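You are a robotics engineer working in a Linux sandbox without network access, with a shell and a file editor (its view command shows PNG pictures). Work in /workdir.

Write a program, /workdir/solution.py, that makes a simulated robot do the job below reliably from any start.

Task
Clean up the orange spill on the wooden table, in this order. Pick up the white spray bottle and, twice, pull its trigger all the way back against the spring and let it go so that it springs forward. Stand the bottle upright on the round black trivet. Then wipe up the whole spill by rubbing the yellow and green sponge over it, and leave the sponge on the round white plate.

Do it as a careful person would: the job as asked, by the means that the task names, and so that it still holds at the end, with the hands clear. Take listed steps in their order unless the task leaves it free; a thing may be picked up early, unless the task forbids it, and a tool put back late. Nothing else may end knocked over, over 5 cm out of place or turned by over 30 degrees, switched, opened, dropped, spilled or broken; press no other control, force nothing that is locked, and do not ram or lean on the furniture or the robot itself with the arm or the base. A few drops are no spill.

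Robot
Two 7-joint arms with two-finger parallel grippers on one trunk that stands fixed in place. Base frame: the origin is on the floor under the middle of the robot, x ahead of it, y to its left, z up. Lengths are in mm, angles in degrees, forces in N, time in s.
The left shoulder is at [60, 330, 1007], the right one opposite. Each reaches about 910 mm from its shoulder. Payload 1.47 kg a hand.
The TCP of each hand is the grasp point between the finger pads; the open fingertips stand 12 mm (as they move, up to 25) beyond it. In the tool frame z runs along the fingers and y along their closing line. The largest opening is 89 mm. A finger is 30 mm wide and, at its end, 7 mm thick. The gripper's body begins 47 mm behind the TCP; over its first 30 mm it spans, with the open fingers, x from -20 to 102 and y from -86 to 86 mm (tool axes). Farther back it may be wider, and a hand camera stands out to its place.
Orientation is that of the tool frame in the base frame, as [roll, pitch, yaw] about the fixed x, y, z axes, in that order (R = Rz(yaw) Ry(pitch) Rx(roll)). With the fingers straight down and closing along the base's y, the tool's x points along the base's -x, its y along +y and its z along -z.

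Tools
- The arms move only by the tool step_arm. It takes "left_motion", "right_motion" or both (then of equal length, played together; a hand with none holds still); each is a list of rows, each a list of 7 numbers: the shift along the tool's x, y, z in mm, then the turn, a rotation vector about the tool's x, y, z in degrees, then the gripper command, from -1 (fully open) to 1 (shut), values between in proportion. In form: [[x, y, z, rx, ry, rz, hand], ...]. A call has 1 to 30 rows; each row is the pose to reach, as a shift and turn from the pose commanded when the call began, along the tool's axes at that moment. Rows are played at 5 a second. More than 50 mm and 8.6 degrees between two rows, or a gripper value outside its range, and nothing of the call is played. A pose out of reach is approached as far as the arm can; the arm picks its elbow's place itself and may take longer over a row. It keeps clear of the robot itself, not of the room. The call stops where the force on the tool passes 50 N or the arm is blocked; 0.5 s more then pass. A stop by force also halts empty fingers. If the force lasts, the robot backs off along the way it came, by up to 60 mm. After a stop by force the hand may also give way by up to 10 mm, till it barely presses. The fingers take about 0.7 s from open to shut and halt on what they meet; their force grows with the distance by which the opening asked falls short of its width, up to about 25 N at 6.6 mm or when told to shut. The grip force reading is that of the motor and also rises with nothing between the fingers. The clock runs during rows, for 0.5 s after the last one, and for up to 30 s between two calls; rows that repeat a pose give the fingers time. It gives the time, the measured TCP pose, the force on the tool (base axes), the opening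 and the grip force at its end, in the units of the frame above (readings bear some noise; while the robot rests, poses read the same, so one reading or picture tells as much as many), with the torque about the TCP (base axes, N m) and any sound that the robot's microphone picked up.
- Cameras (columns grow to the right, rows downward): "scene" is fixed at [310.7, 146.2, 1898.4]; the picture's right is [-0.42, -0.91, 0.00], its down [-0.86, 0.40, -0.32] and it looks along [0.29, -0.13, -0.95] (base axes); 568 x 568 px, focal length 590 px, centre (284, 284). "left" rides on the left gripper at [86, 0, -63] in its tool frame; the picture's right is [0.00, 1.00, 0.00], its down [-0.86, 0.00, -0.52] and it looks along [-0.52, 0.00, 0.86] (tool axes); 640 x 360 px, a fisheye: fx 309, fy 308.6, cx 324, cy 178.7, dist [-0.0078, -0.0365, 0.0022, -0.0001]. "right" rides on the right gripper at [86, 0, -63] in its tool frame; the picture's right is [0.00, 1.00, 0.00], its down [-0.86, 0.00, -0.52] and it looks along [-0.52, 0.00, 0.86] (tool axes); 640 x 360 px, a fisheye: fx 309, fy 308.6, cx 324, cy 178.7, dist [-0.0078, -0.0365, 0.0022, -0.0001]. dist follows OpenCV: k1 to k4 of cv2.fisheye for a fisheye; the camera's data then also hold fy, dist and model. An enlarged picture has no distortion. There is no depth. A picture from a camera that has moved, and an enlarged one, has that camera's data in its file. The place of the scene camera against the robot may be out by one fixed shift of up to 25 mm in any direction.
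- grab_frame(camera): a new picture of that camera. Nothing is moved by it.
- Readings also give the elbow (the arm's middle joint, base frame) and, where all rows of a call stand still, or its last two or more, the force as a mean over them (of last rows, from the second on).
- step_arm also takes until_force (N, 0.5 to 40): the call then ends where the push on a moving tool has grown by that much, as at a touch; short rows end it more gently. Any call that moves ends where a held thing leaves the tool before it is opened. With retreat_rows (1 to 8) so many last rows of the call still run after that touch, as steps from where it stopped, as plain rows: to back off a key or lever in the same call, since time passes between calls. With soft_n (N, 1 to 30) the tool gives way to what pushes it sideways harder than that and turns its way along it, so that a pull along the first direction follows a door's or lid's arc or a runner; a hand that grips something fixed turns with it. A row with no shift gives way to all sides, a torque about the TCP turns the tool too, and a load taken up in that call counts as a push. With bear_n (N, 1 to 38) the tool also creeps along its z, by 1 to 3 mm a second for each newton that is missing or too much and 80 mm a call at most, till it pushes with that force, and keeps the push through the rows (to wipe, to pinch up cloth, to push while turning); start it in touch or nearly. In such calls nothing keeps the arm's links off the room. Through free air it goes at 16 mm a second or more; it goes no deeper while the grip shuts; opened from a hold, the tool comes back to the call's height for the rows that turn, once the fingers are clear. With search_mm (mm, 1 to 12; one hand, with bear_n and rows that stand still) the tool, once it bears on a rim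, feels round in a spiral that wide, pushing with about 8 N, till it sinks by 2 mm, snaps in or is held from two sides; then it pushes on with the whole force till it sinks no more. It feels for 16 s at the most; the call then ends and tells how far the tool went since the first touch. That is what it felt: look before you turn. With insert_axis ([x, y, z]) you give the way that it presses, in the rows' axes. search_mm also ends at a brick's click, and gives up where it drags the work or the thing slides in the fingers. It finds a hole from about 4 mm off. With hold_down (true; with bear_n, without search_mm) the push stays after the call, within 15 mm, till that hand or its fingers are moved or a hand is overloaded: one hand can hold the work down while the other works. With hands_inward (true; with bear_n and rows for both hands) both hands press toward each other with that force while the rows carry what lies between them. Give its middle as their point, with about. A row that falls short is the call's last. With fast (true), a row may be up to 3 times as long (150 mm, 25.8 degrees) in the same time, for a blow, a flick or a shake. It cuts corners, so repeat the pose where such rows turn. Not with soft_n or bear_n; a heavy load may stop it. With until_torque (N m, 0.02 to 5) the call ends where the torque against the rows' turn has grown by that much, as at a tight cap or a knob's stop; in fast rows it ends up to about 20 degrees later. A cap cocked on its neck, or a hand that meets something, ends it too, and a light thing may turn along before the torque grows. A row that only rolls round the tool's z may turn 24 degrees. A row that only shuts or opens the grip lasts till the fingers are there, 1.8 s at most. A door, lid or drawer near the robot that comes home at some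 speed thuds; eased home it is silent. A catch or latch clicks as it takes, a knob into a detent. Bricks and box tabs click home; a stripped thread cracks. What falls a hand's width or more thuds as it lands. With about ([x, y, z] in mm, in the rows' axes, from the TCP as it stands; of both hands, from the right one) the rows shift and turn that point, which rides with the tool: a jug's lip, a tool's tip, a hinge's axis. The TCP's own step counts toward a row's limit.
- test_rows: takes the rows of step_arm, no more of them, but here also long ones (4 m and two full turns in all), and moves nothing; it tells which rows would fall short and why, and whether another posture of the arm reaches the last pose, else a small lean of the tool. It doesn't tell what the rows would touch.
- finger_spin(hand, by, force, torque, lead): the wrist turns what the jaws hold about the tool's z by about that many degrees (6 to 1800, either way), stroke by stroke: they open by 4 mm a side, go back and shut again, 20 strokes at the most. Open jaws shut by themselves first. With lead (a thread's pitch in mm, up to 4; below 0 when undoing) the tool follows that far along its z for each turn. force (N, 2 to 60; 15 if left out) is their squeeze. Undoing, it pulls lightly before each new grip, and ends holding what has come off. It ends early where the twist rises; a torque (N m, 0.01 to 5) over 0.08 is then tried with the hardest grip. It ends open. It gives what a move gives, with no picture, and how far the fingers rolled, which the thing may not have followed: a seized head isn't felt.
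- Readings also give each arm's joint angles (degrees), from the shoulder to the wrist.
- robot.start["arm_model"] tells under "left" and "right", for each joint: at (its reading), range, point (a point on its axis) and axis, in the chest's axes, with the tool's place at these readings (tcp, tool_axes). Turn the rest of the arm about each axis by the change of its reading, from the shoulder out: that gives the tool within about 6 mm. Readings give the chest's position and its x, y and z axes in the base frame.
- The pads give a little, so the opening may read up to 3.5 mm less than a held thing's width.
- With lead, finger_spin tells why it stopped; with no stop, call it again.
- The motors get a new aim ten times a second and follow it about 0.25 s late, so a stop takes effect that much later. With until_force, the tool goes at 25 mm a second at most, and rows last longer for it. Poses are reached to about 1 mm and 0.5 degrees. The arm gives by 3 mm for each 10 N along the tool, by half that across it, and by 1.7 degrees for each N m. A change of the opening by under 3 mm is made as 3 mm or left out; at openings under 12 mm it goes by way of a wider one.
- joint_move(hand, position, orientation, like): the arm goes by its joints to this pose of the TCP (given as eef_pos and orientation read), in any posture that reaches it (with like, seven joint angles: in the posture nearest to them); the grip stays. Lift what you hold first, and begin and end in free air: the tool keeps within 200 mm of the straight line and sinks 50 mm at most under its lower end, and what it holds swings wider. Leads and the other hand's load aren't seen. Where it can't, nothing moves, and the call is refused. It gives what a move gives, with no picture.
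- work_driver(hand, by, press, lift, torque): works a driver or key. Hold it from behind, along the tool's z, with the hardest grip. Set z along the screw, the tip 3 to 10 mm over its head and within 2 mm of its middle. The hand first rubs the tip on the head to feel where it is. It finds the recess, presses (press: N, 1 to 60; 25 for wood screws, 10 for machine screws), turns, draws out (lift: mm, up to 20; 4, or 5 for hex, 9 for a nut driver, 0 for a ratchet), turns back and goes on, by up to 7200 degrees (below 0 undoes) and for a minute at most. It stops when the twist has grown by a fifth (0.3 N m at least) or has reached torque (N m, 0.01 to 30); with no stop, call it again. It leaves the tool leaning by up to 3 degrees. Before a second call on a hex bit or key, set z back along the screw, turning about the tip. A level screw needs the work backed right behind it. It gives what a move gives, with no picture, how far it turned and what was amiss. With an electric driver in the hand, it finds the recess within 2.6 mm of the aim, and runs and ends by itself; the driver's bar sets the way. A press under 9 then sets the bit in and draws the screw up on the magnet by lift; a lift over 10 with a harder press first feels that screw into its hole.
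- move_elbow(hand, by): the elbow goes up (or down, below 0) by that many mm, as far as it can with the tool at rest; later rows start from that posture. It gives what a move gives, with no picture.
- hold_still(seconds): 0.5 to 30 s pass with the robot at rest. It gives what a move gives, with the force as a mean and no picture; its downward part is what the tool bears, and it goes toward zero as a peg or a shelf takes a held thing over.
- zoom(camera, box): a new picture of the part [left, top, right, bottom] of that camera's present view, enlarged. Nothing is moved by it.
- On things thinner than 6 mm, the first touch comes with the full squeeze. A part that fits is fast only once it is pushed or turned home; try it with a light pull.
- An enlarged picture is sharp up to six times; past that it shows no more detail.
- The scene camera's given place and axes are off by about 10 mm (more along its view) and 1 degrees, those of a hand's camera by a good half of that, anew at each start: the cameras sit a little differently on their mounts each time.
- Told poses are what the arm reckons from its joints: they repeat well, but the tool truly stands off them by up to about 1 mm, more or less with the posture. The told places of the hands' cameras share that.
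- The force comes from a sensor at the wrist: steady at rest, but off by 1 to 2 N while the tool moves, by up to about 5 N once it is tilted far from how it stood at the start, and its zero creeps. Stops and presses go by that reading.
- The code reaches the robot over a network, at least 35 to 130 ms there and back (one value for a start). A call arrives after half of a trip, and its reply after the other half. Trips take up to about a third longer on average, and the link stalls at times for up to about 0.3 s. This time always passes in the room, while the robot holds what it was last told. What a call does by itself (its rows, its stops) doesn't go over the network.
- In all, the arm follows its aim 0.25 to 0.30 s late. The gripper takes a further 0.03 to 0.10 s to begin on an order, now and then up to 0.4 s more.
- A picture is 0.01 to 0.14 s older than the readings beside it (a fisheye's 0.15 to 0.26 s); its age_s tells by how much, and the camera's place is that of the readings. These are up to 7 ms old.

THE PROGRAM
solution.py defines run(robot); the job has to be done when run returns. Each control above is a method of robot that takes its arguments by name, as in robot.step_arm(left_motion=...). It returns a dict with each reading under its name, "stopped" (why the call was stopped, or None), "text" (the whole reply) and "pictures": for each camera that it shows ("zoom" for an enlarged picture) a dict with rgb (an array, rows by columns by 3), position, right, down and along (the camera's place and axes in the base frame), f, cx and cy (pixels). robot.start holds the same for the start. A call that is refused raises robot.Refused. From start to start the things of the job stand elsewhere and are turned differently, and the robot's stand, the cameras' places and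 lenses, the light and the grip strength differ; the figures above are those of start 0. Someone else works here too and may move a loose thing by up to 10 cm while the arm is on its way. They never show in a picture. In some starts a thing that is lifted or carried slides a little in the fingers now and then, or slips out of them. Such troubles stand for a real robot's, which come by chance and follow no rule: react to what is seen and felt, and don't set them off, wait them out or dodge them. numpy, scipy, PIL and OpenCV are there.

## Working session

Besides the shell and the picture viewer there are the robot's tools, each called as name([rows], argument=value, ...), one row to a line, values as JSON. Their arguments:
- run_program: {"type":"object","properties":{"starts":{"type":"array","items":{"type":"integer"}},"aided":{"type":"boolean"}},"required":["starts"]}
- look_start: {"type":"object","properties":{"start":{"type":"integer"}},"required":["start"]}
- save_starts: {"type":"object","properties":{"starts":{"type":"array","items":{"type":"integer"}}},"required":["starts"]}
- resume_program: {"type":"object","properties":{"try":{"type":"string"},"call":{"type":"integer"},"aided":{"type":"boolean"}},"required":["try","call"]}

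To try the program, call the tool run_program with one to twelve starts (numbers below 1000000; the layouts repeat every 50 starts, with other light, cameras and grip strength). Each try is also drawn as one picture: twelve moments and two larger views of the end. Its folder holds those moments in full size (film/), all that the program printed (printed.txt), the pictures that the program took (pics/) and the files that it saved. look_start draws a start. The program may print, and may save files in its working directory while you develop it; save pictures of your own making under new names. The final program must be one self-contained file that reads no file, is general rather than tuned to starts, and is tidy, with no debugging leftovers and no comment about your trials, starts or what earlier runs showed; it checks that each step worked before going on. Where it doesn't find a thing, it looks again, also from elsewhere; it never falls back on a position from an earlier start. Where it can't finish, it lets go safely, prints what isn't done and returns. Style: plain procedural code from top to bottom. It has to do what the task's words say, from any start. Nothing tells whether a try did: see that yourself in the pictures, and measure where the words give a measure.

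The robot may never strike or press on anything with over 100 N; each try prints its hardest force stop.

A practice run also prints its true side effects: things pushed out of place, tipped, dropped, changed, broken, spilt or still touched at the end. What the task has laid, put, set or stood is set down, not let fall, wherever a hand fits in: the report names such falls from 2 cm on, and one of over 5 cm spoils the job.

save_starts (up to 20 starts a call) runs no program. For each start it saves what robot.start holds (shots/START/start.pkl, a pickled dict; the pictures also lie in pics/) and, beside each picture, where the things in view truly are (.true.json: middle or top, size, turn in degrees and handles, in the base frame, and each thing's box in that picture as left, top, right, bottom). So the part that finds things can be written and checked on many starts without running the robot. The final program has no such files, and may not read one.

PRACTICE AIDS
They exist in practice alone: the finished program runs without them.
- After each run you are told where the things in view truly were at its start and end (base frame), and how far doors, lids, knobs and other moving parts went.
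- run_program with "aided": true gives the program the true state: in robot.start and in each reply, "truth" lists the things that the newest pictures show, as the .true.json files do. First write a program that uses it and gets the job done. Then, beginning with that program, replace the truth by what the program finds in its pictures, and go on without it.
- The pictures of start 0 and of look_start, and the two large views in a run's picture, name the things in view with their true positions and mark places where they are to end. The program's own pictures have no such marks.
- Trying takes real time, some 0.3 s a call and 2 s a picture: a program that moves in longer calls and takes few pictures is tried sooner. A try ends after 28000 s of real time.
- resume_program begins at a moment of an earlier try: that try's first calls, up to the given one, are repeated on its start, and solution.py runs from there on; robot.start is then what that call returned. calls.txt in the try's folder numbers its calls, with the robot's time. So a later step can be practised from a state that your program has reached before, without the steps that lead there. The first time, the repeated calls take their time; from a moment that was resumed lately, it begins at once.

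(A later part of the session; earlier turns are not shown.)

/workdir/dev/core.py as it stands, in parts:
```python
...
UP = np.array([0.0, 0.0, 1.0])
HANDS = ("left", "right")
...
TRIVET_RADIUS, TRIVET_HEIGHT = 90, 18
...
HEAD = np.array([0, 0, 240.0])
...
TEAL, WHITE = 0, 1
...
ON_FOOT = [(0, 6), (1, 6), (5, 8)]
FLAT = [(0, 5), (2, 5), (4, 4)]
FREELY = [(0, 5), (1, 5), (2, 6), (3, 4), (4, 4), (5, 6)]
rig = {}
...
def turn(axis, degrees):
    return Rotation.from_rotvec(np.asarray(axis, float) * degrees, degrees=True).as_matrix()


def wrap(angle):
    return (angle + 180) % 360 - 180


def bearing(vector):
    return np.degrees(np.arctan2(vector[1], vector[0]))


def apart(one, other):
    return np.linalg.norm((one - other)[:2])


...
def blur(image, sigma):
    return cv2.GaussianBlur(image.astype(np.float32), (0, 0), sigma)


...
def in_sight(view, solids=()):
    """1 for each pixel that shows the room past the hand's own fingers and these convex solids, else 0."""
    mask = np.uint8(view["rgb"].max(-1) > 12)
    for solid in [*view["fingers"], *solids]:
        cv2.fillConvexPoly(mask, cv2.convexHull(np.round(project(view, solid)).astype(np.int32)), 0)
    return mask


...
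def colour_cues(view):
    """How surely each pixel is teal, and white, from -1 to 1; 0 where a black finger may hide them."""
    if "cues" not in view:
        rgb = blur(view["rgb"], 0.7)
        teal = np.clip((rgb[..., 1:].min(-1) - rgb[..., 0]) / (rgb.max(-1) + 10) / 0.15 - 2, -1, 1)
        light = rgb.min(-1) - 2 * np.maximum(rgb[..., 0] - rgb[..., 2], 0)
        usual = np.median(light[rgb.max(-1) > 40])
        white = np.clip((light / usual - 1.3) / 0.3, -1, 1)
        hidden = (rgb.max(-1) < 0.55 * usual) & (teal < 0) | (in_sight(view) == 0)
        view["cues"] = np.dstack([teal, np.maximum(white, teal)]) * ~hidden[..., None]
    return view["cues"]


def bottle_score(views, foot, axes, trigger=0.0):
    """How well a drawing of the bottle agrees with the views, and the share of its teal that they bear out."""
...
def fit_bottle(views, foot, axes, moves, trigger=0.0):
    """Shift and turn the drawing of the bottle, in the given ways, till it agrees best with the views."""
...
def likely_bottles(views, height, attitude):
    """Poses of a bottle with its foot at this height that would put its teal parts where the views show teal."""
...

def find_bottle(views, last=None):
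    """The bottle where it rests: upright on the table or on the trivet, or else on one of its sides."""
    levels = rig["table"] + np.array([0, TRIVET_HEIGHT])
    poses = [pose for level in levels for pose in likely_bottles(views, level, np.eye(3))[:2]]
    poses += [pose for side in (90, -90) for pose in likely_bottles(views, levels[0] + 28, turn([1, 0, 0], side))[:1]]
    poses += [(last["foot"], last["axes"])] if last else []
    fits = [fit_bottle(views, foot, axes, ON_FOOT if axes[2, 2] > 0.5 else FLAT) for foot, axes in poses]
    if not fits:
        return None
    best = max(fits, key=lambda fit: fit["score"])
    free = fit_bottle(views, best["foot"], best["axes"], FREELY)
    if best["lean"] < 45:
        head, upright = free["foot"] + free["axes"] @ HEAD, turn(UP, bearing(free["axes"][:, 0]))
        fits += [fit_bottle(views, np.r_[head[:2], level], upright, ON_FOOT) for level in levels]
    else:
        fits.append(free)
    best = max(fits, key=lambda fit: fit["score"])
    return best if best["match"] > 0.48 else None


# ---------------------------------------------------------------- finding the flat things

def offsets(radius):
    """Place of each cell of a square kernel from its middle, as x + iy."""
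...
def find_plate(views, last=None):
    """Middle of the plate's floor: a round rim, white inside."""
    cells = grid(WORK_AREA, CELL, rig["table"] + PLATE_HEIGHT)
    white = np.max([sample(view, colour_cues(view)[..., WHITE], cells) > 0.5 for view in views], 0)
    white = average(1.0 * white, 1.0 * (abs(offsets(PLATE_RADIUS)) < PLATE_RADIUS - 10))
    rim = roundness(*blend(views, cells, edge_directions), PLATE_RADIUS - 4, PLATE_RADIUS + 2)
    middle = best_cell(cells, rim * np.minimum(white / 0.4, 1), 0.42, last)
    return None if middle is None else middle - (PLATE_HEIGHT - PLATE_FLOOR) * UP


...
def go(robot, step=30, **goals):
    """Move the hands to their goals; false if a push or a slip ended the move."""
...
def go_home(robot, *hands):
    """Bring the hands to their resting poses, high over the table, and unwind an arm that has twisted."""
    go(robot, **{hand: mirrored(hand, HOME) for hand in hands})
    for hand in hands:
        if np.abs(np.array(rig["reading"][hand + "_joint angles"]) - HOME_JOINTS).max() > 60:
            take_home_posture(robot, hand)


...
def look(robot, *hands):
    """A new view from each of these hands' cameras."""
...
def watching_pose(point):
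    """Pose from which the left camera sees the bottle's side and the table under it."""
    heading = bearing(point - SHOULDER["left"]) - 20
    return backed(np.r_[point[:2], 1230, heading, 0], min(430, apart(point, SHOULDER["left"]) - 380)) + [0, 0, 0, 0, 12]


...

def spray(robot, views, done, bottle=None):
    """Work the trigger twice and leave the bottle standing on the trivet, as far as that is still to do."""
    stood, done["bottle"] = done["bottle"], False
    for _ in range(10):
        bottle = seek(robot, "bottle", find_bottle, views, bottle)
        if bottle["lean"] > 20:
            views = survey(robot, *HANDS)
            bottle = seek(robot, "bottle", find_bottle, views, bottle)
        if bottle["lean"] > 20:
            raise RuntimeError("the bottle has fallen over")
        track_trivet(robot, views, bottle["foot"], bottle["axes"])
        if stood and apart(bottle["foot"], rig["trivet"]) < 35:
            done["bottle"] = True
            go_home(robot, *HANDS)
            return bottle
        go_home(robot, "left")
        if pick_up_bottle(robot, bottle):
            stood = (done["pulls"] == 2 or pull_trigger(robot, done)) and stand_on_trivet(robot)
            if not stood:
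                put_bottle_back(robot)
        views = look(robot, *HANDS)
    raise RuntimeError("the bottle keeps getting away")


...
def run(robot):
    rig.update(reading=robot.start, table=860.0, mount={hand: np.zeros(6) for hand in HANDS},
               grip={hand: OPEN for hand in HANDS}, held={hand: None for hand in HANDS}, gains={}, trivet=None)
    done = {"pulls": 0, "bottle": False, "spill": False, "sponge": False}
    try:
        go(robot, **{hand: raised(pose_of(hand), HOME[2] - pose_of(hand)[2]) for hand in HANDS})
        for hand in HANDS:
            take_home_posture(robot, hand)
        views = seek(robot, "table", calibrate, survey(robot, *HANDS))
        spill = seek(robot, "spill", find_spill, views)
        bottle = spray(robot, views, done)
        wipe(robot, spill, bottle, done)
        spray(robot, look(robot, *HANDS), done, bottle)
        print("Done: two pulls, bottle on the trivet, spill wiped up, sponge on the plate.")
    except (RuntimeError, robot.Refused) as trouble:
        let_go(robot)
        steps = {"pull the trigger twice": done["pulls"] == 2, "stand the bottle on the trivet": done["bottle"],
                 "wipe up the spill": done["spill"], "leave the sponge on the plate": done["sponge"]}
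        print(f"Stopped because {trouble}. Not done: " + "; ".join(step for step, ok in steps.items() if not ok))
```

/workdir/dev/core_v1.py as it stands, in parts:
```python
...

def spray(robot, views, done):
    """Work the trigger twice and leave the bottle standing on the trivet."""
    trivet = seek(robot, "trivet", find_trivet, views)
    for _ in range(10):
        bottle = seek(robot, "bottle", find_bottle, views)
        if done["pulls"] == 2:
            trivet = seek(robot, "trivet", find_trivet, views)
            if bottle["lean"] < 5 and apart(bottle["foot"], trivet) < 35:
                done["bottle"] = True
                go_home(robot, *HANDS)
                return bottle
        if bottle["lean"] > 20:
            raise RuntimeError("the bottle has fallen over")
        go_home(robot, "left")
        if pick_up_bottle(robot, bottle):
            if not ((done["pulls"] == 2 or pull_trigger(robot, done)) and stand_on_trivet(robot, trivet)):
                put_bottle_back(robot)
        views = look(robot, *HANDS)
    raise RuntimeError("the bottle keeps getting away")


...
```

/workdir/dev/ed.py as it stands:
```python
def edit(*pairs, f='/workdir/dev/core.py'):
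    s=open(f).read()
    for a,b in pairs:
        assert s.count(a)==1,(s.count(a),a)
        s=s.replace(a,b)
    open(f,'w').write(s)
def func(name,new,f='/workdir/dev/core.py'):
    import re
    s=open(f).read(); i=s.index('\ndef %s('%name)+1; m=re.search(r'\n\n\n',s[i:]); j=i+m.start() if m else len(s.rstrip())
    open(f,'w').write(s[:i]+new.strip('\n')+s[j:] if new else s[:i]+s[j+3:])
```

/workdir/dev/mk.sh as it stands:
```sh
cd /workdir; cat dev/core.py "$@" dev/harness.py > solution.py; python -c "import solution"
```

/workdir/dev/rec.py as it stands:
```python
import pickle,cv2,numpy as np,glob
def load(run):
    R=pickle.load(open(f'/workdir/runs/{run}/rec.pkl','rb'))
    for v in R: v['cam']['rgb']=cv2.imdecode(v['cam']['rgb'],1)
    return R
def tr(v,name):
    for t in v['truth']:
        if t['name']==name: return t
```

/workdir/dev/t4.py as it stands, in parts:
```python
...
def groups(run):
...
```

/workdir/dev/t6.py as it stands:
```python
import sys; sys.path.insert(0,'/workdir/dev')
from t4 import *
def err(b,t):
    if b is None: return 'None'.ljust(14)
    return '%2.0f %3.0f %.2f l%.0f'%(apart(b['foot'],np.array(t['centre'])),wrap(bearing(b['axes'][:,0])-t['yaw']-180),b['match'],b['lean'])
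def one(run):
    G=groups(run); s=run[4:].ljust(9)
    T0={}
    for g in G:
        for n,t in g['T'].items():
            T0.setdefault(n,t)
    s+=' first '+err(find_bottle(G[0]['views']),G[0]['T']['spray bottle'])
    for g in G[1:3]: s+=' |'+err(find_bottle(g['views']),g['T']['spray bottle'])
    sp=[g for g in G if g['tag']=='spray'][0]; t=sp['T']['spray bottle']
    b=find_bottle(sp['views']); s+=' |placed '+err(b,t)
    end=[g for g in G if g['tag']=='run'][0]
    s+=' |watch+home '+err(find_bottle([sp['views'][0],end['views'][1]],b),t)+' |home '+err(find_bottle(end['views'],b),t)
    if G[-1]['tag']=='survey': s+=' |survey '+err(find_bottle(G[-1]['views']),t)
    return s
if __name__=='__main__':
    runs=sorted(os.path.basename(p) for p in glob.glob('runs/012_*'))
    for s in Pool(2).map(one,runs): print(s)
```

View /tmp/m.png

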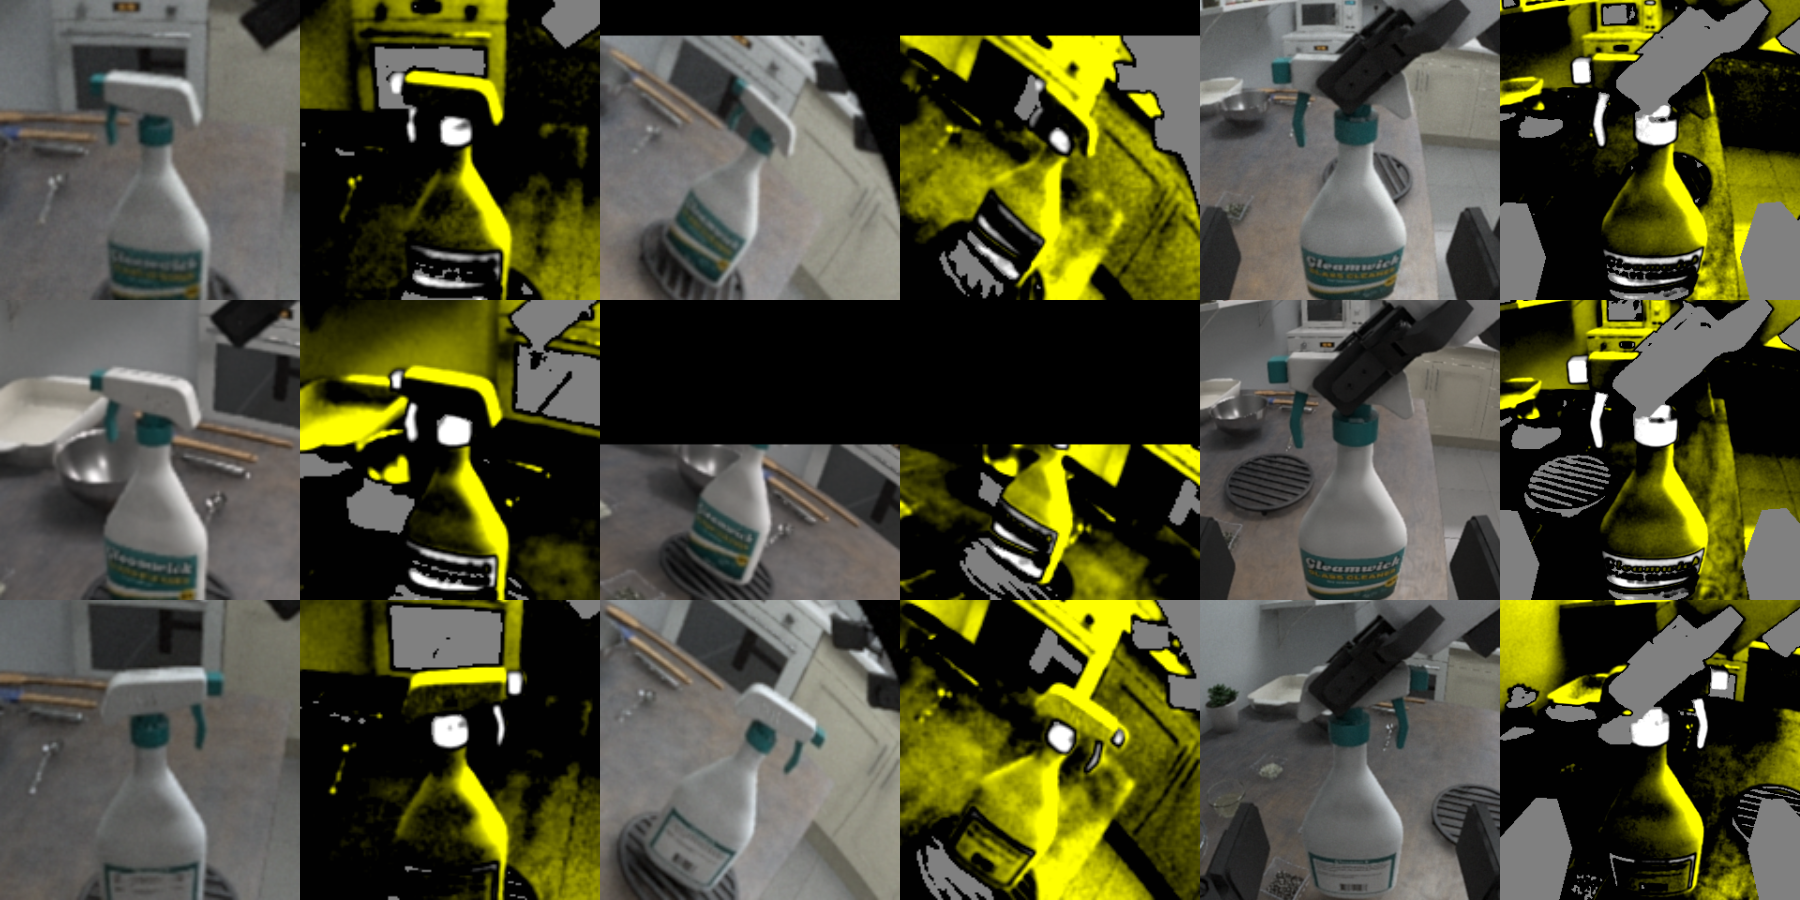

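```bash
cd /workdir; cat > dev/w4.py <<'E'
import sys; sys.path.insert(0,'/workdir/dev')
from t4 import *
Z,W=float(sys.argv[1]),float(sys.argv[2])
def cc(view):
    if "cues" not in view:
        rgb = blur(view["rgb"], 0.7)
        teal = np.clip((rgb[..., 1:].min(-1) - rgb[..., 0]) / (rgb.max(-1) + 10) / 0.15 - 2, -1, 1)
        if len(sys.argv)>3: teal = np.clip((rgb[..., 1:].min(-1) - rgb[..., 0]) / (rgb.max(-1) + 10) / 0.12 - 2, -1, 1)
        light = rgb.min(-1) - 2 * np.maximum(rgb[..., 0] - rgb[..., 2], 0)
        usual = np.median(light[rgb.max(-1) > 40])
        white = np.clip((light / usual - Z) / W, -1, 1)
        hidden = (rgb.max(-1) < 0.55 * usual) & (teal < 0) | (in_sight(view) == 0)
        view["cues"] = np.dstack([teal, np.maximum(white, teal)]) * ~hidden[..., None]
    return view["cues"]
core.colour_cues=cc
def one(run):
    G=groups(run); out=[]
    for i,g in enumerate(G):
        t=g['T']['spray bottle']; foot,axes=np.array(t['centre'])-135*UP,turn(UP,t['yaw']+180); foot=foot-2*axes[:,0]
        if g['tag'] in('survey','spray','run') or i==1:
            b=find_bottle(g['views']); out.append((g['tag']+('0' if i==0 else ''),)+((999,99,0,0) if b is None else (np.linalg.norm(b['foot']-foot),abs(wrap(bearing(b['axes'][:,0])-t['yaw']-180)),b['match'],b['score'])))
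        if g['tag'] in('pull_trigger','stand_on_trivet') and i%2:
            b=fit_bottle(g['views'][:1],foot+[3,0,-4],axes,FLAT,g['T'].get('spray bottle trigger',{}).get('now',0))
            out.append((g['tag'],np.linalg.norm((b['foot']-foot)[[0,2]]),b['lean'],b['match'],b['score']))
    return out
if __name__=='__main__':
    runs=sorted(os.path.basename(p) for p in glob.glob('runs/013_*'))+['012_start59','012_start64','012_start68']
    O=[o for r in Pool(2).map(one,runs) for o in r]
    for tag in sorted({o[0] for o in O}):
        a=np.array([o[1:] for o in O if o[0]==tag]); ok=a[:,0]<50; a=a[ok]
        if len(a): print(tag.ljust(16),'fail %d/%d pos %.1f/%.1f ang %.1f/%.1f match min %.2f score min %.0f'%((~ok).sum(),len(ok),a[:,0].mean(),a[:,0].max(),a[:,1].mean(),a[:,1].max(),a[:,2].min(),a[:,3].min()))
E
for a in "1.3 0.3" "1.1 0.4" "1.1 0.4 t"; do echo $a; python dev/w4.py $a; done
```

```text
1.3 0.3
pick_up_bottle   fail 0/15 pos 2.2/5.0 ang 0.9/1.7 match min 0.71 score min 990
pull_trigger     fail 0/49 pos 2.7/11.6 ang 0.5/3.6 match min 0.80 score min 589
run              fail 1/15 pos 5.3/12.1 ang 4.2/11.2 match min 0.53 score min 76
spray            fail 0/17 pos 2.6/4.2 ang 0.6/1.6 match min 0.67 score min 716
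stand_on_trivet  fail 0/15 pos 5.6/11.4 ang 1.2/3.2 match min 0.60 score min -148
survey           fail 5/9 pos 4.1/5.9 ang 1.7/2.3 match min 0.50 score min 93
survey0          fail 0/15 pos 1.8/3.1 ang 0.7/1.6 match min 0.72 score min 3466
1.1 0.4
pick_up_bottle   fail 0/15 pos 2.3/5.2 ang 0.8/1.6 match min 0.71 score min 1179
pull_trigger     fail 0/49 pos 2.7/8.0 ang 0.6/2.6 match min 0.80 score min 1324
run              fail 2/15 pos 4.6/9.9 ang 3.3/9.5 match min 0.53 score min 193
spray            fail 0/17 pos 2.6/4.2 ang 0.6/1.7 match min 0.67 score min 979
stand_on_trivet  fail 0/15 pos 5.8/8.8 ang 1.3/3.3 match min 0.59 score min 82
survey           fail 4/9 pos 3.1/4.6 ang 2.0/3.2 match min 0.51 score min 1020
survey0          fail 0/15 pos 1.7/3.1 ang 0.6/1.6 match min 0.72 score min 3895
1.1 0.4 t
pick_up_bottle   fail 0/15 pos 2.2/5.1 ang 0.6/1.6 match min 0.77 score min 1293
pull_trigger     fail 0/49 pos 2.3/6.3 ang 0.6/1.6 match min 0.83 score min 1605
run              fail 0/15 pos 4.4/10.1 ang 2.7/10.0 match min 0.61 score min 334
spray            fail 0/17 pos 2.6/4.2 ang 0.6/2.0 match min 0.73 score min 1121
stand_on_trivet  fail 0/15 pos 5.6/9.9 ang 1.2/3.0 match min 0.67 score min 182
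survey           fail 4/9 pos 3.2/4.8 ang 2.0/5.8 match min 0.60 score min 1282
survey0          fail 0/15 pos 1.7/3.0 ang 0.6/1.6 match min 0.78 score min 4449
```

```bash
cd /workdir; cat > /tmp/e.py <<'E'
import sys; sys.path.insert(0,'/workdir/dev')
from ed import *
edit(('/ 0.15 - 2, -1, 1)','/ 0.12 - 2, -1, 1)'),('(light / usual - 1.3) / 0.3','(light / usual - 1.1) / 0.4'),('[..., WHITE], cells) > 0.5 for','[..., WHITE], cells) > 0.85 for'))
E
python /tmp/e.py; cat > dev/w5.py <<'E'
import sys; sys.path.insert(0,'/workdir/dev')
from t6 import *
for run in ['013_start109','012_start59','012_start68']:
    G=groups(run); g=G[-1]; t=g['T']['spray bottle']; V=g['views']
    foot,axes=np.array(t['centre'])-135*UP,turn(UP,t['yaw']+180)
    b=fit_bottle(V,foot,axes,ON_FOOT); print(run,'true',err(b,t),round(b['score']))
    for name,h,att in(('table',0,np.eye(3)),('trivet',18,np.eye(3)),('L',28,turn([1,0,0],90)),('R',28,turn([1,0,0],-90))):
        P=likely_bottles(V,rig['table']+h,att)
        print('  ',name,len(P),'nearest %.0f'%min(apart(p[0],foot) for p in P),[(err(f,t),round(f['score'])) for f in (fit_bottle(V,*p,ON_FOOT if h<20 else FLAT) for p in P[:2])])
E
python dev/w5.py
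```

```text
013_start109 true  7   5 0.62 l0 805
   table 80 nearest 11 [('36 -22 0.30 l0', 310), ('37 -35 0.29 l0', 315)]
   trivet 80 nearest 2 [(' 6   4 0.62 l0', 808), (' 6   4 0.62 l0', 807)]
   L 80 nearest 185 [('247  53 0.29 l90', 976), ('240  63 0.34 l90', 964)]
   R 80 nearest 116 [('251 -105 0.30 l90', 712), ('251 -107 0.37 l90', 1003)]
012_start59 true  7   2 0.60 l0 703
   table 80 nearest 16 [('50 -45 0.29 l0', 270), ('30 -46 0.22 l0', 195)]
   trivet 80 nearest 4 [(' 6   2 0.59 l0', 704), (' 6   3 0.58 l0', 696)]
   L 80 nearest 165 [('244  54 0.30 l90', 852), ('237  66 0.34 l90', 798)]
   R 80 nearest 165 [('250 -106 0.27 l90', 641), ('250 -105 0.27 l90', 644)]
012_start68 true  5   7 0.71 l0 1462
   table 80 nearest 7 [('37  17 0.54 l0', 918), ('37  11 0.55 l0', 929)]
   trivet 80 nearest 6 [(' 3   2 0.72 l0', 1495), (' 3   4 0.72 l0', 1491)]
   L 80 nearest 48 [('265 162 0.00 l90', 1227), ('259 171 0.00 l90', 945)]
   R 80 nearest 48 [('255 -30 0.00 l90', 1245), ('225 -49 0.00 l90', 1172)]
```

```bash
cd /workdir; cat > /tmp/e.py <<'E'
import sys; sys.path.insert(0,'/workdir/dev')
from ed import *
func('find_bottle','''
def find_bottle(views, last=None):
    """The bottle where it rests: upright on the table or on the trivet, or else on one of its sides."""
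    def merit(fit):
        return fit["score"] * fit["match"] if fit["score"] > 0 else fit["score"]

    levels = rig["table"] + np.array([0, TRIVET_HEIGHT])
    poses = [pose for level in levels for pose in likely_bottles(views, level, np.eye(3))[:2]]
    poses += [pose for side in (90, -90) for pose in likely_bottles(views, levels[0] + 28, turn([1, 0, 0], side))[:1]]
    poses += [(last["foot"], last["axes"])] if last else []
    fits = [fit_bottle(views, foot, axes, ON_FOOT if axes[2, 2] > 0.5 else FLAT) for foot, axes in poses]
    if not fits:
        return None
    best = max(fits, key=merit)
    free = fit_bottle(views, best["foot"], best["axes"], FREELY)
    if best["lean"] < 45:
        head, upright = free["foot"] + free["axes"] @ HEAD, turn(UP, bearing(free["axes"][:, 0]))
        fits += [fit_bottle(views, np.r_[head[:2], level], upright, ON_FOOT) for level in levels]
    else:
        fits.append(free)
    best = max(fits, key=merit)
    return best if best["match"] > 0.5 else None
''')
edit(('''        spray(robot, look(robot, *HANDS), done, bottle)
''','''        go(robot, left=watching_pose(rig["trivet"]))
        views = look(robot, *HANDS)
        if bottle_score(views[:1], bottle["foot"], bottle["axes"])[1] < 0.35:
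            spray(robot, views, done)
        go_home(robot, *HANDS)
'''),('def spray(robot, views, done, bottle=None):','def spray(robot, views, done):'),('stood, done["bottle"] = done["bottle"], False','bottle, stood, done["bottle"] = None, done["bottle"], False'))
E
python /tmp/e.py; python dev/w4.py 1.1 0.4 t; python dev/t4.py 2>&1 | grep P | cut -c1-150 | head -20; sh dev/mk.sh
```

```text
pick_up_bottle   fail 0/15 pos 2.3/5.1 ang 0.7/1.6 match min 0.77 score min 1293
pull_trigger     fail 0/49 pos 2.3/6.3 ang 0.6/1.6 match min 0.83 score min 1605
run              fail 0/15 pos 4.3/10.1 ang 2.8/10.0 match min 0.61 score min 334
spray            fail 0/17 pos 2.5/3.9 ang 0.5/2.0 match min 0.73 score min 1121
stand_on_trivet  fail 0/15 pos 5.6/9.9 ang 1.2/3.0 match min 0.67 score min 182
survey           fail 0/9 pos 4.0/6.2 ang 2.4/5.8 match min 0.59 score min 691
survey0          fail 0/15 pos 1.7/3.0 ang 0.6/1.4 match min 0.78 score min 4449
start12  |Psu  1 0.73/0.26 |Pwi  1 0.69/0.12 |Pla  1 0.64/0.08 |Pwi  1 0.70/0.12
start2   |Psu  1 0.72/0.09 |Pwi  1 0.68/0.08 |Pla  1 0.62/0.12 |Pwi  1 0.68/0.08 |Psu  1 0.71/0.21
start50  |Psu  3 0.71/0.09 |Pwi  3 0.70/0.21 |Pla  0 0.61/0.19 |Pwi  3 0.70/0.21
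start51  |Psu  3 0.72/0.13 |Pwi  1 0.71/0.17 |Pla  2 0.64/0.15 |Pwi  1 0.71/0.17
start53  |Psu  2 0.71/0.25 |Pwi  2 0.70/0.26 |Pla  0 0.56/0.23 |Pwi  2 0.69/0.25
start54  |Psu  1 0.72/0.10 |Pwi  1 0.71/0.16 |Pla  1 0.62/0.22 |Pwi  1 0.71/0.15
start55  |Psu  2 0.69/0.23 |Psu  2 0.72/0.16 |Psu  2 0.72/0.16
start56  |Psu  3 0.73/0.28 |Pwi  3 0.72/0.27 |Pla  2 0.64/0.27 |Pwi  4 0.71/0.27
start57  |Psu  0 0.70/0.23 |Pwi  0 0.67/0.19 |Pla  0 0.63/0.21 |Pwi  0 0.67/0.19 |Psu  0 0.71/0.23
start58  |Psu  1 0.72/0.26 |Pwi  1 0.70/0.26 |Pla  1 0.61/0.26 |Pwi  1 0.69/0.26 |Psu  1 0.72/0.26
start59  |Psu  1 0.73/0.29
start60  |Psu  1 0.73/0.27 |Psu  1 0.72/0.28 |Pwi  1 0.72/0.27 |Pla  1 0.63/0.27 |Pwi  1 0.71/0.27
start61  |Psu  1 0.71/0.26 |Pwi  1 0.69/0.26 |Pla  1 0.63/0.27 |Pwi  1 0.68/0.26 |Psu  1 0.70/0.27
start63  |Psu  1 0.73/0.15
```

run_program(starts=[113,114,115,116,117,118,119,150,151,152,153,154], aided=true)

```text
start 113: the program ran to its end; ended at 176 s after 120 calls; force stops 0; side effects: none; picture: runs/014_start113/film.png
truly, at the start (base frame, mm): spray bottle middle [627.0, -192.0, 995.0], turned -145.0 degrees; spray bottle trigger middle [657.0, -171.0, 1085.0], turned to -0.0 degrees (shut 0.0, open 20.0); trivet middle [617.0, -470.0, 869.0], turned -165.0 degrees; sponge middle [507.0, 50.0, 876.0]; side plate middle [705.0, 249.0, 870.0], turned -98.0 degrees
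truly, at the end (base frame, mm): spray bottle middle [622.0, -474.0, 1013.0], turned 176.0 degrees; spray bottle trigger middle [658.0, -476.0, 1103.0], turned to -0.0 degrees (shut 0.0, open 20.0); trivet middle [617.0, -470.0, 869.0], turned -165.0 degrees; sponge middle [704.0, 247.0, 882.0]; side plate middle [705.0, 249.0, 870.0], turned -98.0 degrees
truly, parts that move: spray bottle trigger turns from 0 (shut) to 20 (open) degrees: -0 at the start, -0 to 20 on the way, -0 at the end; hot plate dial turns from 0 (shut) to -240 (open) degrees: -0 at the start, -0 to -0 on the way, -0 at the end
Done: two pulls, bottle on the trivet, spill wiped up, sponge on the plate.

start 114: the program ran to its end; ended at 176 s after 120 calls; force stops 0; side effects: none; picture: runs/014_start114/film.png
truly, at the start (base frame, mm): spray bottle middle [620.0, -17.0, 995.0], turned 170.0 degrees; spray bottle trigger middle [657.0, -23.0, 1085.0], turned to -0.0 degrees (shut 0.0, open 20.0); trivet middle [758.0, -326.0, 869.0], turned -168.0 degrees; sponge middle [512.0, 60.0, 876.0]; side plate middle [648.0, 356.0, 870.0], turned 79.0 degrees
truly, at the end (base frame, mm): spray bottle middle [766.0, -326.0, 1013.0], turned -170.0 degrees; spray bottle trigger middle [802.0, -320.0, 1103.0], turned to -0.0 degrees (shut 0.0, open 20.0); trivet middle [758.0, -326.0, 869.0], turned -168.0 degrees; sponge middle [648.0, 354.0, 882.0]; side plate middle [648.0, 356.0, 870.0], turned 79.0 degrees
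truly, parts that move: spray bottle trigger turns from 0 (shut) to 20 (open) degrees: -0 at the start, -0 to 20 on the way, -0 at the end; hot plate dial turns from 0 (shut) to -240 (open) degrees: -0 at the start, -0 to -0 on the way, -0 at the end
Done: two pulls, bottle on the trivet, spill wiped up, sponge on the plate.

start 115: the program ran to its end; ended at 161 s after 121 calls; force stops 0; side effects: none; picture: runs/014_start115/film.png
truly, at the start (base frame, mm): spray bottle middle [594.0, -68.0, 995.0], turned -138.0 degrees; spray bottle trigger middle [621.0, -44.0, 1085.0], turned to -0.0 degrees (shut 0.0, open 20.0); trivet middle [587.0, -353.0, 869.0], turned 36.0 degrees; sponge middle [560.0, 82.0, 876.0]; side plate middle [592.0, 291.0, 870.0], turned -96.0 degrees
truly, at the end (base frame, mm): spray bottle middle [594.0, -357.0, 1013.0], turned -173.0 degrees; spray bottle trigger middle [630.0, -353.0, 1103.0], turned to -0.0 degrees (shut 0.0, open 20.0); trivet middle [587.0, -353.0, 869.0], turned 36.0 degrees; sponge middle [590.0, 290.0, 882.0]; side plate middle [592.0, 291.0, 870.0], turned -96.0 degrees
truly, parts that move: spray bottle trigger turns from 0 (shut) to 20 (open) degrees: -0 at the start, -0 to 20 on the way, -0 at the end; hot plate dial turns from 0 (shut) to -240 (open) degrees: -0 at the start, -0 to -0 on the way, -0 at the end
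Done: two pulls, bottle on the trivet, spill wiped up, sponge on the plate.

start 116: the program ran to its end; ended at 160 s after 119 calls; force stops 0; side effects: none; picture: runs/014_start116/film.png
truly, at the start (base frame, mm): spray bottle middle [650.0, -75.0, 995.0], turned 23.0 degrees; spray bottle trigger middle [616.0, -89.0, 1085.0], turned to -0.0 degrees (shut 0.0, open 20.0); trivet middle [591.0, -342.0, 869.0], turned -145.0 degrees; sponge middle [540.0, 91.0, 876.0]; side plate middle [635.0, 303.0, 870.0], turned -124.0 degrees
truly, at the end (base frame, mm): spray bottle middle [592.0, -344.0, 1013.0], turned 9.0 degrees; spray bottle trigger middle [556.0, -349.0, 1103.0], turned to -0.0 degrees (shut 0.0, open 20.0); trivet middle [591.0, -342.0, 869.0], turned -145.0 degrees; sponge middle [632.0, 302.0, 882.0]; side plate middle [635.0, 303.0, 870.0], turned -124.0 degrees
truly, parts that move: spray bottle trigger turns from 0 (shut) to 20 (open) degrees: -0 at the start, -0 to 20 on the way, -0 at the end; hot plate dial turns from 0 (shut) to -240 (open) degrees: -0 at the start, -0 to -0 on the way, -0 at the end
Done: two pulls, bottle on the trivet, spill wiped up, sponge on the plate.

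start 117: the program ran to its end; ended at 178 s after 120 calls; force stops 0; side effects: none; picture: runs/014_start117/film.png
truly, at the start (base frame, mm): spray bottle middle [661.0, -171.0, 995.0], turned -105.0 degrees; spray bottle trigger middle [670.0, -135.0, 1085.0], turned to -0.0 degrees (shut 0.0, open 20.0); trivet middle [594.0, -435.0, 869.0], turned 107.0 degrees; sponge middle [517.0, -96.0, 876.0]; side plate middle [545.0, 240.0, 870.0], turned -87.0 degrees
truly, at the end (base frame, mm): spray bottle middle [601.0, -436.0, 1013.0], turned 179.0 degrees; spray bottle trigger middle [638.0, -437.0, 1103.0], turned to -0.0 degrees (shut 0.0, open 20.0); trivet middle [594.0, -435.0, 869.0], turned 107.0 degrees; sponge middle [544.0, 239.0, 882.0]; side plate middle [545.0, 240.0, 870.0], turned -87.0 degrees
truly, parts that move: spray bottle trigger turns from 0 (shut) to 20 (open) degrees: -0 at the start, -0 to 20 on the way, -0 at the end; hot plate dial turns from 0 (shut) to -240 (open) degrees: -0 at the start, -0 to -0 on the way, -0 at the end
Done: two pulls, bottle on the trivet, spill wiped up, sponge on the plate.

start 118: the program ran to its end; ended at 174 s after 120 calls; force stops 0; side effects: none; picture: runs/014_start118/film.png
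truly, at the start (base frame, mm): spray bottle middle [546.0, -28.0, 995.0], turned 62.0 degrees; spray bottle trigger middle [529.0, -61.0, 1085.0], turned to -0.0 degrees (shut 0.0, open 20.0); trivet middle [549.0, -385.0, 869.0], turned -91.0 degrees; sponge middle [496.0, 115.0, 876.0]; side plate middle [627.0, 389.0, 870.0], turned 71.0 degrees
truly, at the end (base frame, mm): spray bottle middle [550.0, -385.0, 1013.0], turned 3.0 degrees; spray bottle trigger middle [514.0, -387.0, 1103.0], turned to -0.0 degrees (shut 0.0, open 20.0); trivet middle [549.0, -385.0, 869.0], turned -91.0 degrees; sponge middle [631.0, 386.0, 882.0]; side plate middle [627.0, 389.0, 870.0], turned 71.0 degrees
truly, parts that move: spray bottle trigger turns from 0 (shut) to 20 (open) degrees: -0 at the start, -0 to 20 on the way, -0 at the end; hot plate dial turns from 0 (shut) to -240 (open) degrees: -0 at the start, -0 to -0 on the way, -0 at the end
Done: two pulls, bottle on the trivet, spill wiped up, sponge on the plate.

start 119: the program ran to its end; ended at 171 s after 121 calls; force stops 0; side effects: none; picture: runs/014_start119/film.png
truly, at the start (base frame, mm): spray bottle middle [536.0, -90.0, 995.0], turned -173.0 degrees; spray bottle trigger middle [573.0, -86.0, 1085.0], turned to -0.0 degrees (shut 0.0, open 20.0); trivet middle [604.0, -325.0, 869.0], turned 15.0 degrees; sponge middle [520.0, 20.0, 876.0]; side plate middle [660.0, 210.0, 870.0], turned -84.0 degrees
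truly, at the end (base frame, mm): spray bottle middle [608.0, -326.0, 1013.0], turned -170.0 degrees; spray bottle trigger middle [644.0, -319.0, 1103.0], turned to -0.0 degrees (shut 0.0, open 20.0); trivet middle [604.0, -325.0, 869.0], turned 15.0 degrees; sponge middle [660.0, 209.0, 882.0]; side plate middle [660.0, 210.0, 870.0], turned -84.0 degrees
truly, parts that move: spray bottle trigger turns from 0 (shut) to 20 (open) degrees: -0 at the start, -0 to 20 on the way, -0 at the end; hot plate dial turns from 0 (shut) to -240 (open) degrees: -0 at the start, -0 to -0 on the way, -0 at the end
Done: two pulls, bottle on the trivet, spill wiped up, sponge on the plate.

start 150: the program ran to its end; ended at 167 s after 119 calls; force stops 0; side effects: none; picture: runs/014_start150/film.png
truly, at the start (base frame, mm): spray bottle middle [624.0, -77.0, 995.0], turned 61.0 degrees; spray bottle trigger middle [606.0, -109.0, 1085.0], turned to -0.0 degrees (shut 0.0, open 20.0); trivet middle [552.0, -294.0, 869.0], turned -72.0 degrees; sponge middle [495.0, 216.0, 876.0]; side plate middle [714.0, 286.0, 870.0], turned 14.0 degrees
truly, at the end (base frame, mm): spray bottle middle [551.0, -296.0, 1013.0], turned 14.0 degrees; spray bottle trigger middle [515.0, -305.0, 1103.0], turned to -0.0 degrees (shut 0.0, open 20.0); trivet middle [552.0, -294.0, 869.0], turned -72.0 degrees; sponge middle [714.0, 286.0, 882.0]; side plate middle [714.0, 286.0, 870.0], turned 14.0 degrees
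truly, parts that move: spray bottle trigger turns from 0 (shut) to 20 (open) degrees: -0 at the start, -0 to 20 on the way, -0 at the end; hot plate dial turns from 0 (shut) to -240 (open) degrees: -0 at the start, -0 to -0 on the way, -0 at the end
Done: two pulls, bottle on the trivet, spill wiped up, sponge on the plate.

start 151: the program ran to its end; ended at 177 s after 120 calls; force stops 0; side effects: none; picture: runs/014_start151/film.png
truly, at the start (base frame, mm): spray bottle middle [677.0, -125.0, 995.0], turned 94.0 degrees; spray bottle trigger middle [680.0, -161.0, 1085.0], turned to -0.0 degrees (shut 0.0, open 20.0); trivet middle [566.0, -298.0, 869.0], turned -82.0 degrees; sponge middle [500.0, -67.0, 876.0]; side plate middle [705.0, 188.0, 870.0], turned 75.0 degrees
truly, at the end (base frame, mm): spray bottle middle [564.0, -300.0, 1013.0], turned 13.0 degrees; spray bottle trigger middle [528.0, -308.0, 1103.0], turned to -0.0 degrees (shut 0.0, open 20.0); trivet middle [566.0, -298.0, 869.0], turned -82.0 degrees; sponge middle [701.0, 186.0, 882.0]; side plate middle [705.0, 188.0, 870.0], turned 75.0 degrees
truly, parts that move: spray bottle trigger turns from 0 (shut) to 20 (open) degrees: -0 at the start, -0 to 20 on the way, -0 at the end; hot plate dial turns from 0 (shut) to -240 (open) degrees: -0 at the start, -0 to -0 on the way, -0 at the end
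Done: two pulls, bottle on the trivet, spill wiped up, sponge on the plate.

start 152: the program ran to its end; ended at 195 s after 142 calls; force stops 0; side effects: none; picture: runs/014_start152/film.png
truly, at the start (base frame, mm): spray bottle middle [723.0, -53.0, 995.0], turned 82.0 degrees; spray bottle trigger middle [717.0, -89.0, 1085.0], turned to -0.0 degrees (shut 0.0, open 20.0); trivet middle [640.0, -352.0, 869.0], turned 69.0 degrees; sponge middle [557.0, 49.0, 876.0]; side plate middle [597.0, 369.0, 870.0], turned 57.0 degrees
truly, at the end (base frame, mm): spray bottle middle [643.0, -354.0, 1013.0], turned 7.0 degrees; spray bottle trigger middle [607.0, -359.0, 1103.0], turned to -0.0 degrees (shut 0.0, open 20.0); trivet middle [640.0, -352.0, 869.0], turned 69.0 degrees; sponge middle [595.0, 366.0, 882.0]; side plate middle [597.0, 369.0, 870.0], turned 57.0 degrees
truly, parts that move: spray bottle trigger turns from 0 (shut) to 20 (open) degrees: -0 at the start, -0 to 20 on the way, -0 at the end; hot plate dial turns from 0 (shut) to -240 (open) degrees: -0 at the start, -0 to -0 on the way, -0 at the end
Done: two pulls, bottle on the trivet, spill wiped up, sponge on the plate.

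start 153: the program ran to its end; ended at 162 s after 121 calls; force stops 0; side effects: none; picture: runs/014_start153/film.png
truly, at the start (base frame, mm): spray bottle middle [502.0, -54.0, 995.0], turned 173.0 degrees; spray bottle trigger middle [539.0, -59.0, 1085.0], turned to -0.0 degrees (shut 0.0, open 20.0); trivet middle [580.0, -384.0, 869.0], turned 80.0 degrees; sponge middle [456.0, 225.0, 876.0]; side plate middle [658.0, 360.0, 870.0], turned 111.0 degrees
truly, at the end (base frame, mm): spray bottle middle [591.0, -388.0, 1013.0], turned -177.0 degrees; spray bottle trigger middle [628.0, -385.0, 1103.0], turned to -0.0 degrees (shut 0.0, open 20.0); trivet middle [580.0, -384.0, 869.0], turned 80.0 degrees; sponge middle [655.0, 358.0, 882.0]; side plate middle [658.0, 360.0, 870.0], turned 111.0 degrees
truly, parts that move: spray bottle trigger turns from 0 (shut) to 20 (open) degrees: -0 at the start, -0 to 20 on the way, -0 at the end; hot plate dial turns from 0 (shut) to -240 (open) degrees: -0 at the start, -0 to -0 on the way, -0 at the end
Done: two pulls, bottle on the trivet, spill wiped up, sponge on the plate.

start 154: the program ran to its end; ended at 168 s after 120 calls; force stops 0; side effects: none; picture: runs/014_start154/film.png
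truly, at the start (base frame, mm): spray bottle middle [648.0, -71.0, 995.0], turned -140.0 degrees; spray bottle trigger middle [676.0, -47.0, 1085.0], turned to -0.0 degrees (shut 0.0, open 20.0); trivet middle [515.0, -335.0, 869.0], turned 113.0 degrees; sponge middle [511.0, -43.0, 876.0]; side plate middle [654.0, 255.0, 870.0], turned -98.0 degrees
truly, at the end (base frame, mm): spray bottle middle [529.0, -335.0, 1013.0], turned -171.0 degrees; spray bottle trigger middle [566.0, -329.0, 1103.0], turned to -0.0 degrees (shut 0.0, open 20.0); trivet middle [515.0, -335.0, 869.0], turned 113.0 degrees; sponge middle [653.0, 253.0, 882.0]; side plate middle [654.0, 255.0, 870.0], turned -98.0 degrees
truly, parts that move: spray bottle trigger turns from 0 (shut) to 20 (open) degrees: -0 at the start, -0 to 20 on the way, -0 at the end; hot plate dial turns from 0 (shut) to -240 (open) degrees: -0 at the start, -0 to -0 on the way, -0 at the end
Done: two pulls, bottle on the trivet, spill wiped up, sponge on the plate.
```

```bash
cd /workdir; python dev/sum.py 014
```

```text
113 bo0.73 pl0.66 sp0.89 tr0.41 | Done: | 
114 bo0.76 pl0.64 sp0.89 tr0.39 | Done: | 
115 bo0.79 pl0.60 sp0.89 tr0.41 | Done: | 
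116 bo0.83 pl0.61 sp0.89 tr0.41 | Done: | 
117 bo0.81 pl0.60 sp0.89 tr0.41 | Done: | 
118 bo0.82 pl0.62 sp0.89 tr0.29 | Done: | 
119 bo0.80 pl0.63 sp0.90 tr0.41 | Done: | 
150 bo0.82 pl0.63 sp0.89 tr0.41 | Done: | 
151 bo0.77 pl0.68 sp0.90 tr0.34 | Done: | 
152 bo0.75 pl0.62 sp0.89 tr0.43 | Done: | SEQ Pbottle bottle_back Pbottle trig stand Psponge rub lay; STOP@.35 the held thing left the 
153 bo0.78 pl0.61 sp0.88 tr0.41 | Done: | 
154 bo0.70 pl0.65 sp0.88 tr0.42 | Done: | hold(T 1.0 7.1); hold(T 1.0 7.1); hold(T 1.6 7.9); hold(T 1.9 7.1); hold(T 1.5 7.2)
```

```bash
cd /workdir; cat > dev/moved.py <<'E'
import pickle,glob,sys,numpy as np
n=0
for d in sorted(glob.glob('/workdir/runs/*')):
    if int(d.split('/')[-1][:3])<int(sys.argv[1]): continue
    try: R=pickle.load(open(d+'/rec.pkl','rb'))
    except Exception: continue
    T0={}; n+=1; out=set(); picked=set()
    for v in R:
        if v['tag']=='pull_trigger': picked.add('spray bottle')
        if v['tag']=='rub': picked.add('sponge')
        for t in v['truth']:
            if 'trigger' in t['name'] or t['name'] in picked: continue
            c=np.array(t['centre']); m=np.linalg.norm(c-T0.setdefault(t['name'],c))
            if m>6: out.add((t['name'],round(m)))
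    if out: print(d,out)
print(n,sorted(T0))
E
python dev/moved.py 10; grep -h 'find_trivet' runs/014_start118/log.txt runs/014_start151/log.txt runs/013_start101/log.txt
```

```text
/workdir/runs/010_start12 {('butter pat', 31), ('butter pat', 37)}
/workdir/runs/010_start2 {('butter pat', 31), ('butter pat', 37)}
/workdir/runs/011_start50 {('butter pat', 31), ('butter pat', 37)}
/workdir/runs/011_start51 {('butter pat', 31), ('butter pat', 37)}
/workdir/runs/011_start53 {('butter pat', 31), ('butter pat', 37)}
/workdir/runs/011_start54 {('spray bottle', 9), ('butter pat', 31), ('butter pat', 37), ('spray bottle', 11)}
/workdir/runs/011_start56 {('butter pat', 31), ('butter pat', 37)}
/workdir/runs/011_start57 {('butter pat', 31), ('butter pat', 37)}
/workdir/runs/011_start58 {('butter pat', 31), ('butter pat', 37)}
/workdir/runs/011_start60 {('butter pat', 31), ('butter pat', 37)}
/workdir/runs/011_start61 {('butter pat', 31), ('butter pat', 37)}
/workdir/runs/011_start63 {('butter pat', 31), ('butter pat', 37)}
/workdir/runs/012_start100 {('butter pat', 31), ('butter pat', 37)}
/workdir/runs/012_start52 {('butter pat', 31), ('butter pat', 37)}
/workdir/runs/012_start55 {('butter pat', 31), ('butter pat', 37)}
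/workdir/runs/012_start59 {('butter pat', 31), ('butter pat', 37)}
/workdir/runs/012_start62 {('butter pat', 31), ('butter pat', 37)}
/workdir/runs/012_start63 {('butter pat', 31), ('butter pat', 37)}
/workdir/runs/012_start64 {('butter pat', 31), ('butter pat', 37)}
/workdir/runs/012_start65 {('butter pat', 31), ('butter pat', 37)}
/workdir/runs/012_start66 {('butter pat', 31), ('butter pat', 37)}
/workdir/runs/012_start67 {('butter pat', 31), ('butter pat', 37)}
/workdir/runs/012_start68 {('butter pat', 31), ('butter pat', 37)}
/workdir/runs/012_start69 {('butter pat', 31), ('butter pat', 37)}
/workdir/runs/013_start101 {('butter pat', 31), ('butter pat', 37)}
/workdir/runs/013_start102 {('butter pat', 31), ('butter pat', 37)}
/workdir/runs/013_start103 {('butter pat', 31), ('butter pat', 37)}
/workdir/runs/013_start104 {('butter pat', 31), ('butter pat', 37)}
/workdir/runs/013_start105 {('butter pat', 31), ('butter pat', 37)}
/workdir/runs/013_start106 {('butter pat', 31), ('butter pat', 37)}
/workdir/runs/013_start107 {('butter pat', 31), ('spray bottle', 10), ('butter pat', 37)}
/workdir/runs/013_start108 {('butter pat', 31), ('butter pat', 37)}
/workdir/runs/013_start109 {('butter pat', 31), ('butter pat', 37)}
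/workdir/runs/013_start110 {('butter pat', 31), ('butter pat', 37)}
/workdir/runs/013_start111 {('butter pat', 31), ('butter pat', 37)}
/workdir/runs/013_start112 {('butter pat', 31), ('butter pat', 37)}
/workdir/runs/014_start113 {('butter pat', 31), ('butter pat', 37)}
/workdir/runs/014_start114 {('butter pat', 31), ('butter pat', 37)}
/workdir/runs/014_start115 {('butter pat', 31), ('butter pat', 37)}
/workdir/runs/014_start116 {('butter pat', 31), ('butter pat', 37)}
/workdir/runs/014_start117 {('butter pat', 31), ('butter pat', 37)}
/workdir/runs/014_start118 {('butter pat', 31), ('butter pat', 37)}
/workdir/runs/014_start119 {('butter pat', 31), ('butter pat', 37)}
/workdir/runs/014_start150 {('butter pat', 31), ('butter pat', 37)}
/workdir/runs/014_start151 {('butter pat', 31), ('butter pat', 37)}
/workdir/runs/014_start152 {('butter pat', 31), ('butter pat', 37)}
/workdir/runs/014_start153 {('butter pat', 31), ('butter pat', 37)}
/workdir/runs/014_start154 {('butter pat', 31), ('butter pat', 37)}
50 ['butter bowl', 'butter pat', 'cauliflower', 'glass oil cup', 'hot plate', 'hot plate dial', 'parmesan bowl', 'pepper dish', 'salt dish', 'seasoning dish', 'side plate', 'sponge', 'spray bottle', 'steel pot', 'trivet']
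< find_trivet [550.0, -386.0, 879.1]  truth [549.0, -385.0, 869.0] 89.0 0 score 0.45/0.27
 < find_trivet [550.0, -388.0, 879.1]  truth [549.0, -385.0, 869.0] 89.0 0 score 0.44/0.27
 < find_trivet [548.0, -378.0, 879.1]  truth [549.0, -385.0, 869.0] 89.0 0 score 0.29/0.27
< find_trivet [550.0, -388.0, 879.1]  truth [549.0, -385.0, 869.0] 89.0 0 score 0.41/0.27
< find_trivet [564.0, -300.0, 879.7]  truth [566.0, -298.0, 869.0] 98.0 0 score 0.44/0.27
 < find_trivet [564.0, -302.0, 879.7]  truth [566.0, -298.0, 869.0] 98.0 0 score 0.34/0.27
 < find_trivet [564.0, -292.0, 879.7]  truth [566.0, -298.0, 869.0] 98.0 0 score 0.42/0.27
< find_trivet [566.0, -300.0, 879.7]  truth [566.0, -298.0, 869.0] 98.0 0 score 0.44/0.27
< find_trivet [566.0, -300.0, 880.2]  truth [566.0, -298.0, 869.0] 98.0 0 score 0.44/0.27
 < find_trivet [566.0, -300.0, 880.2]  truth [566.0, -298.0, 869.0] 98.0 0 score 0.33/0.27
 < find_trivet [564.0, -290.0, 880.2]  truth [566.0, -298.0, 869.0] 98.0 0 score 0.42/0.27
< find_trivet [568.0, -300.0, 880.2]  truth [566.0, -298.0, 869.0] 98.0 0 score 0.41/0.27
< find_trivet [564.0, -292.0, 880.2]  truth [566.0, -298.0, 869.0] 98.0 0 score 0.40/0.27
```

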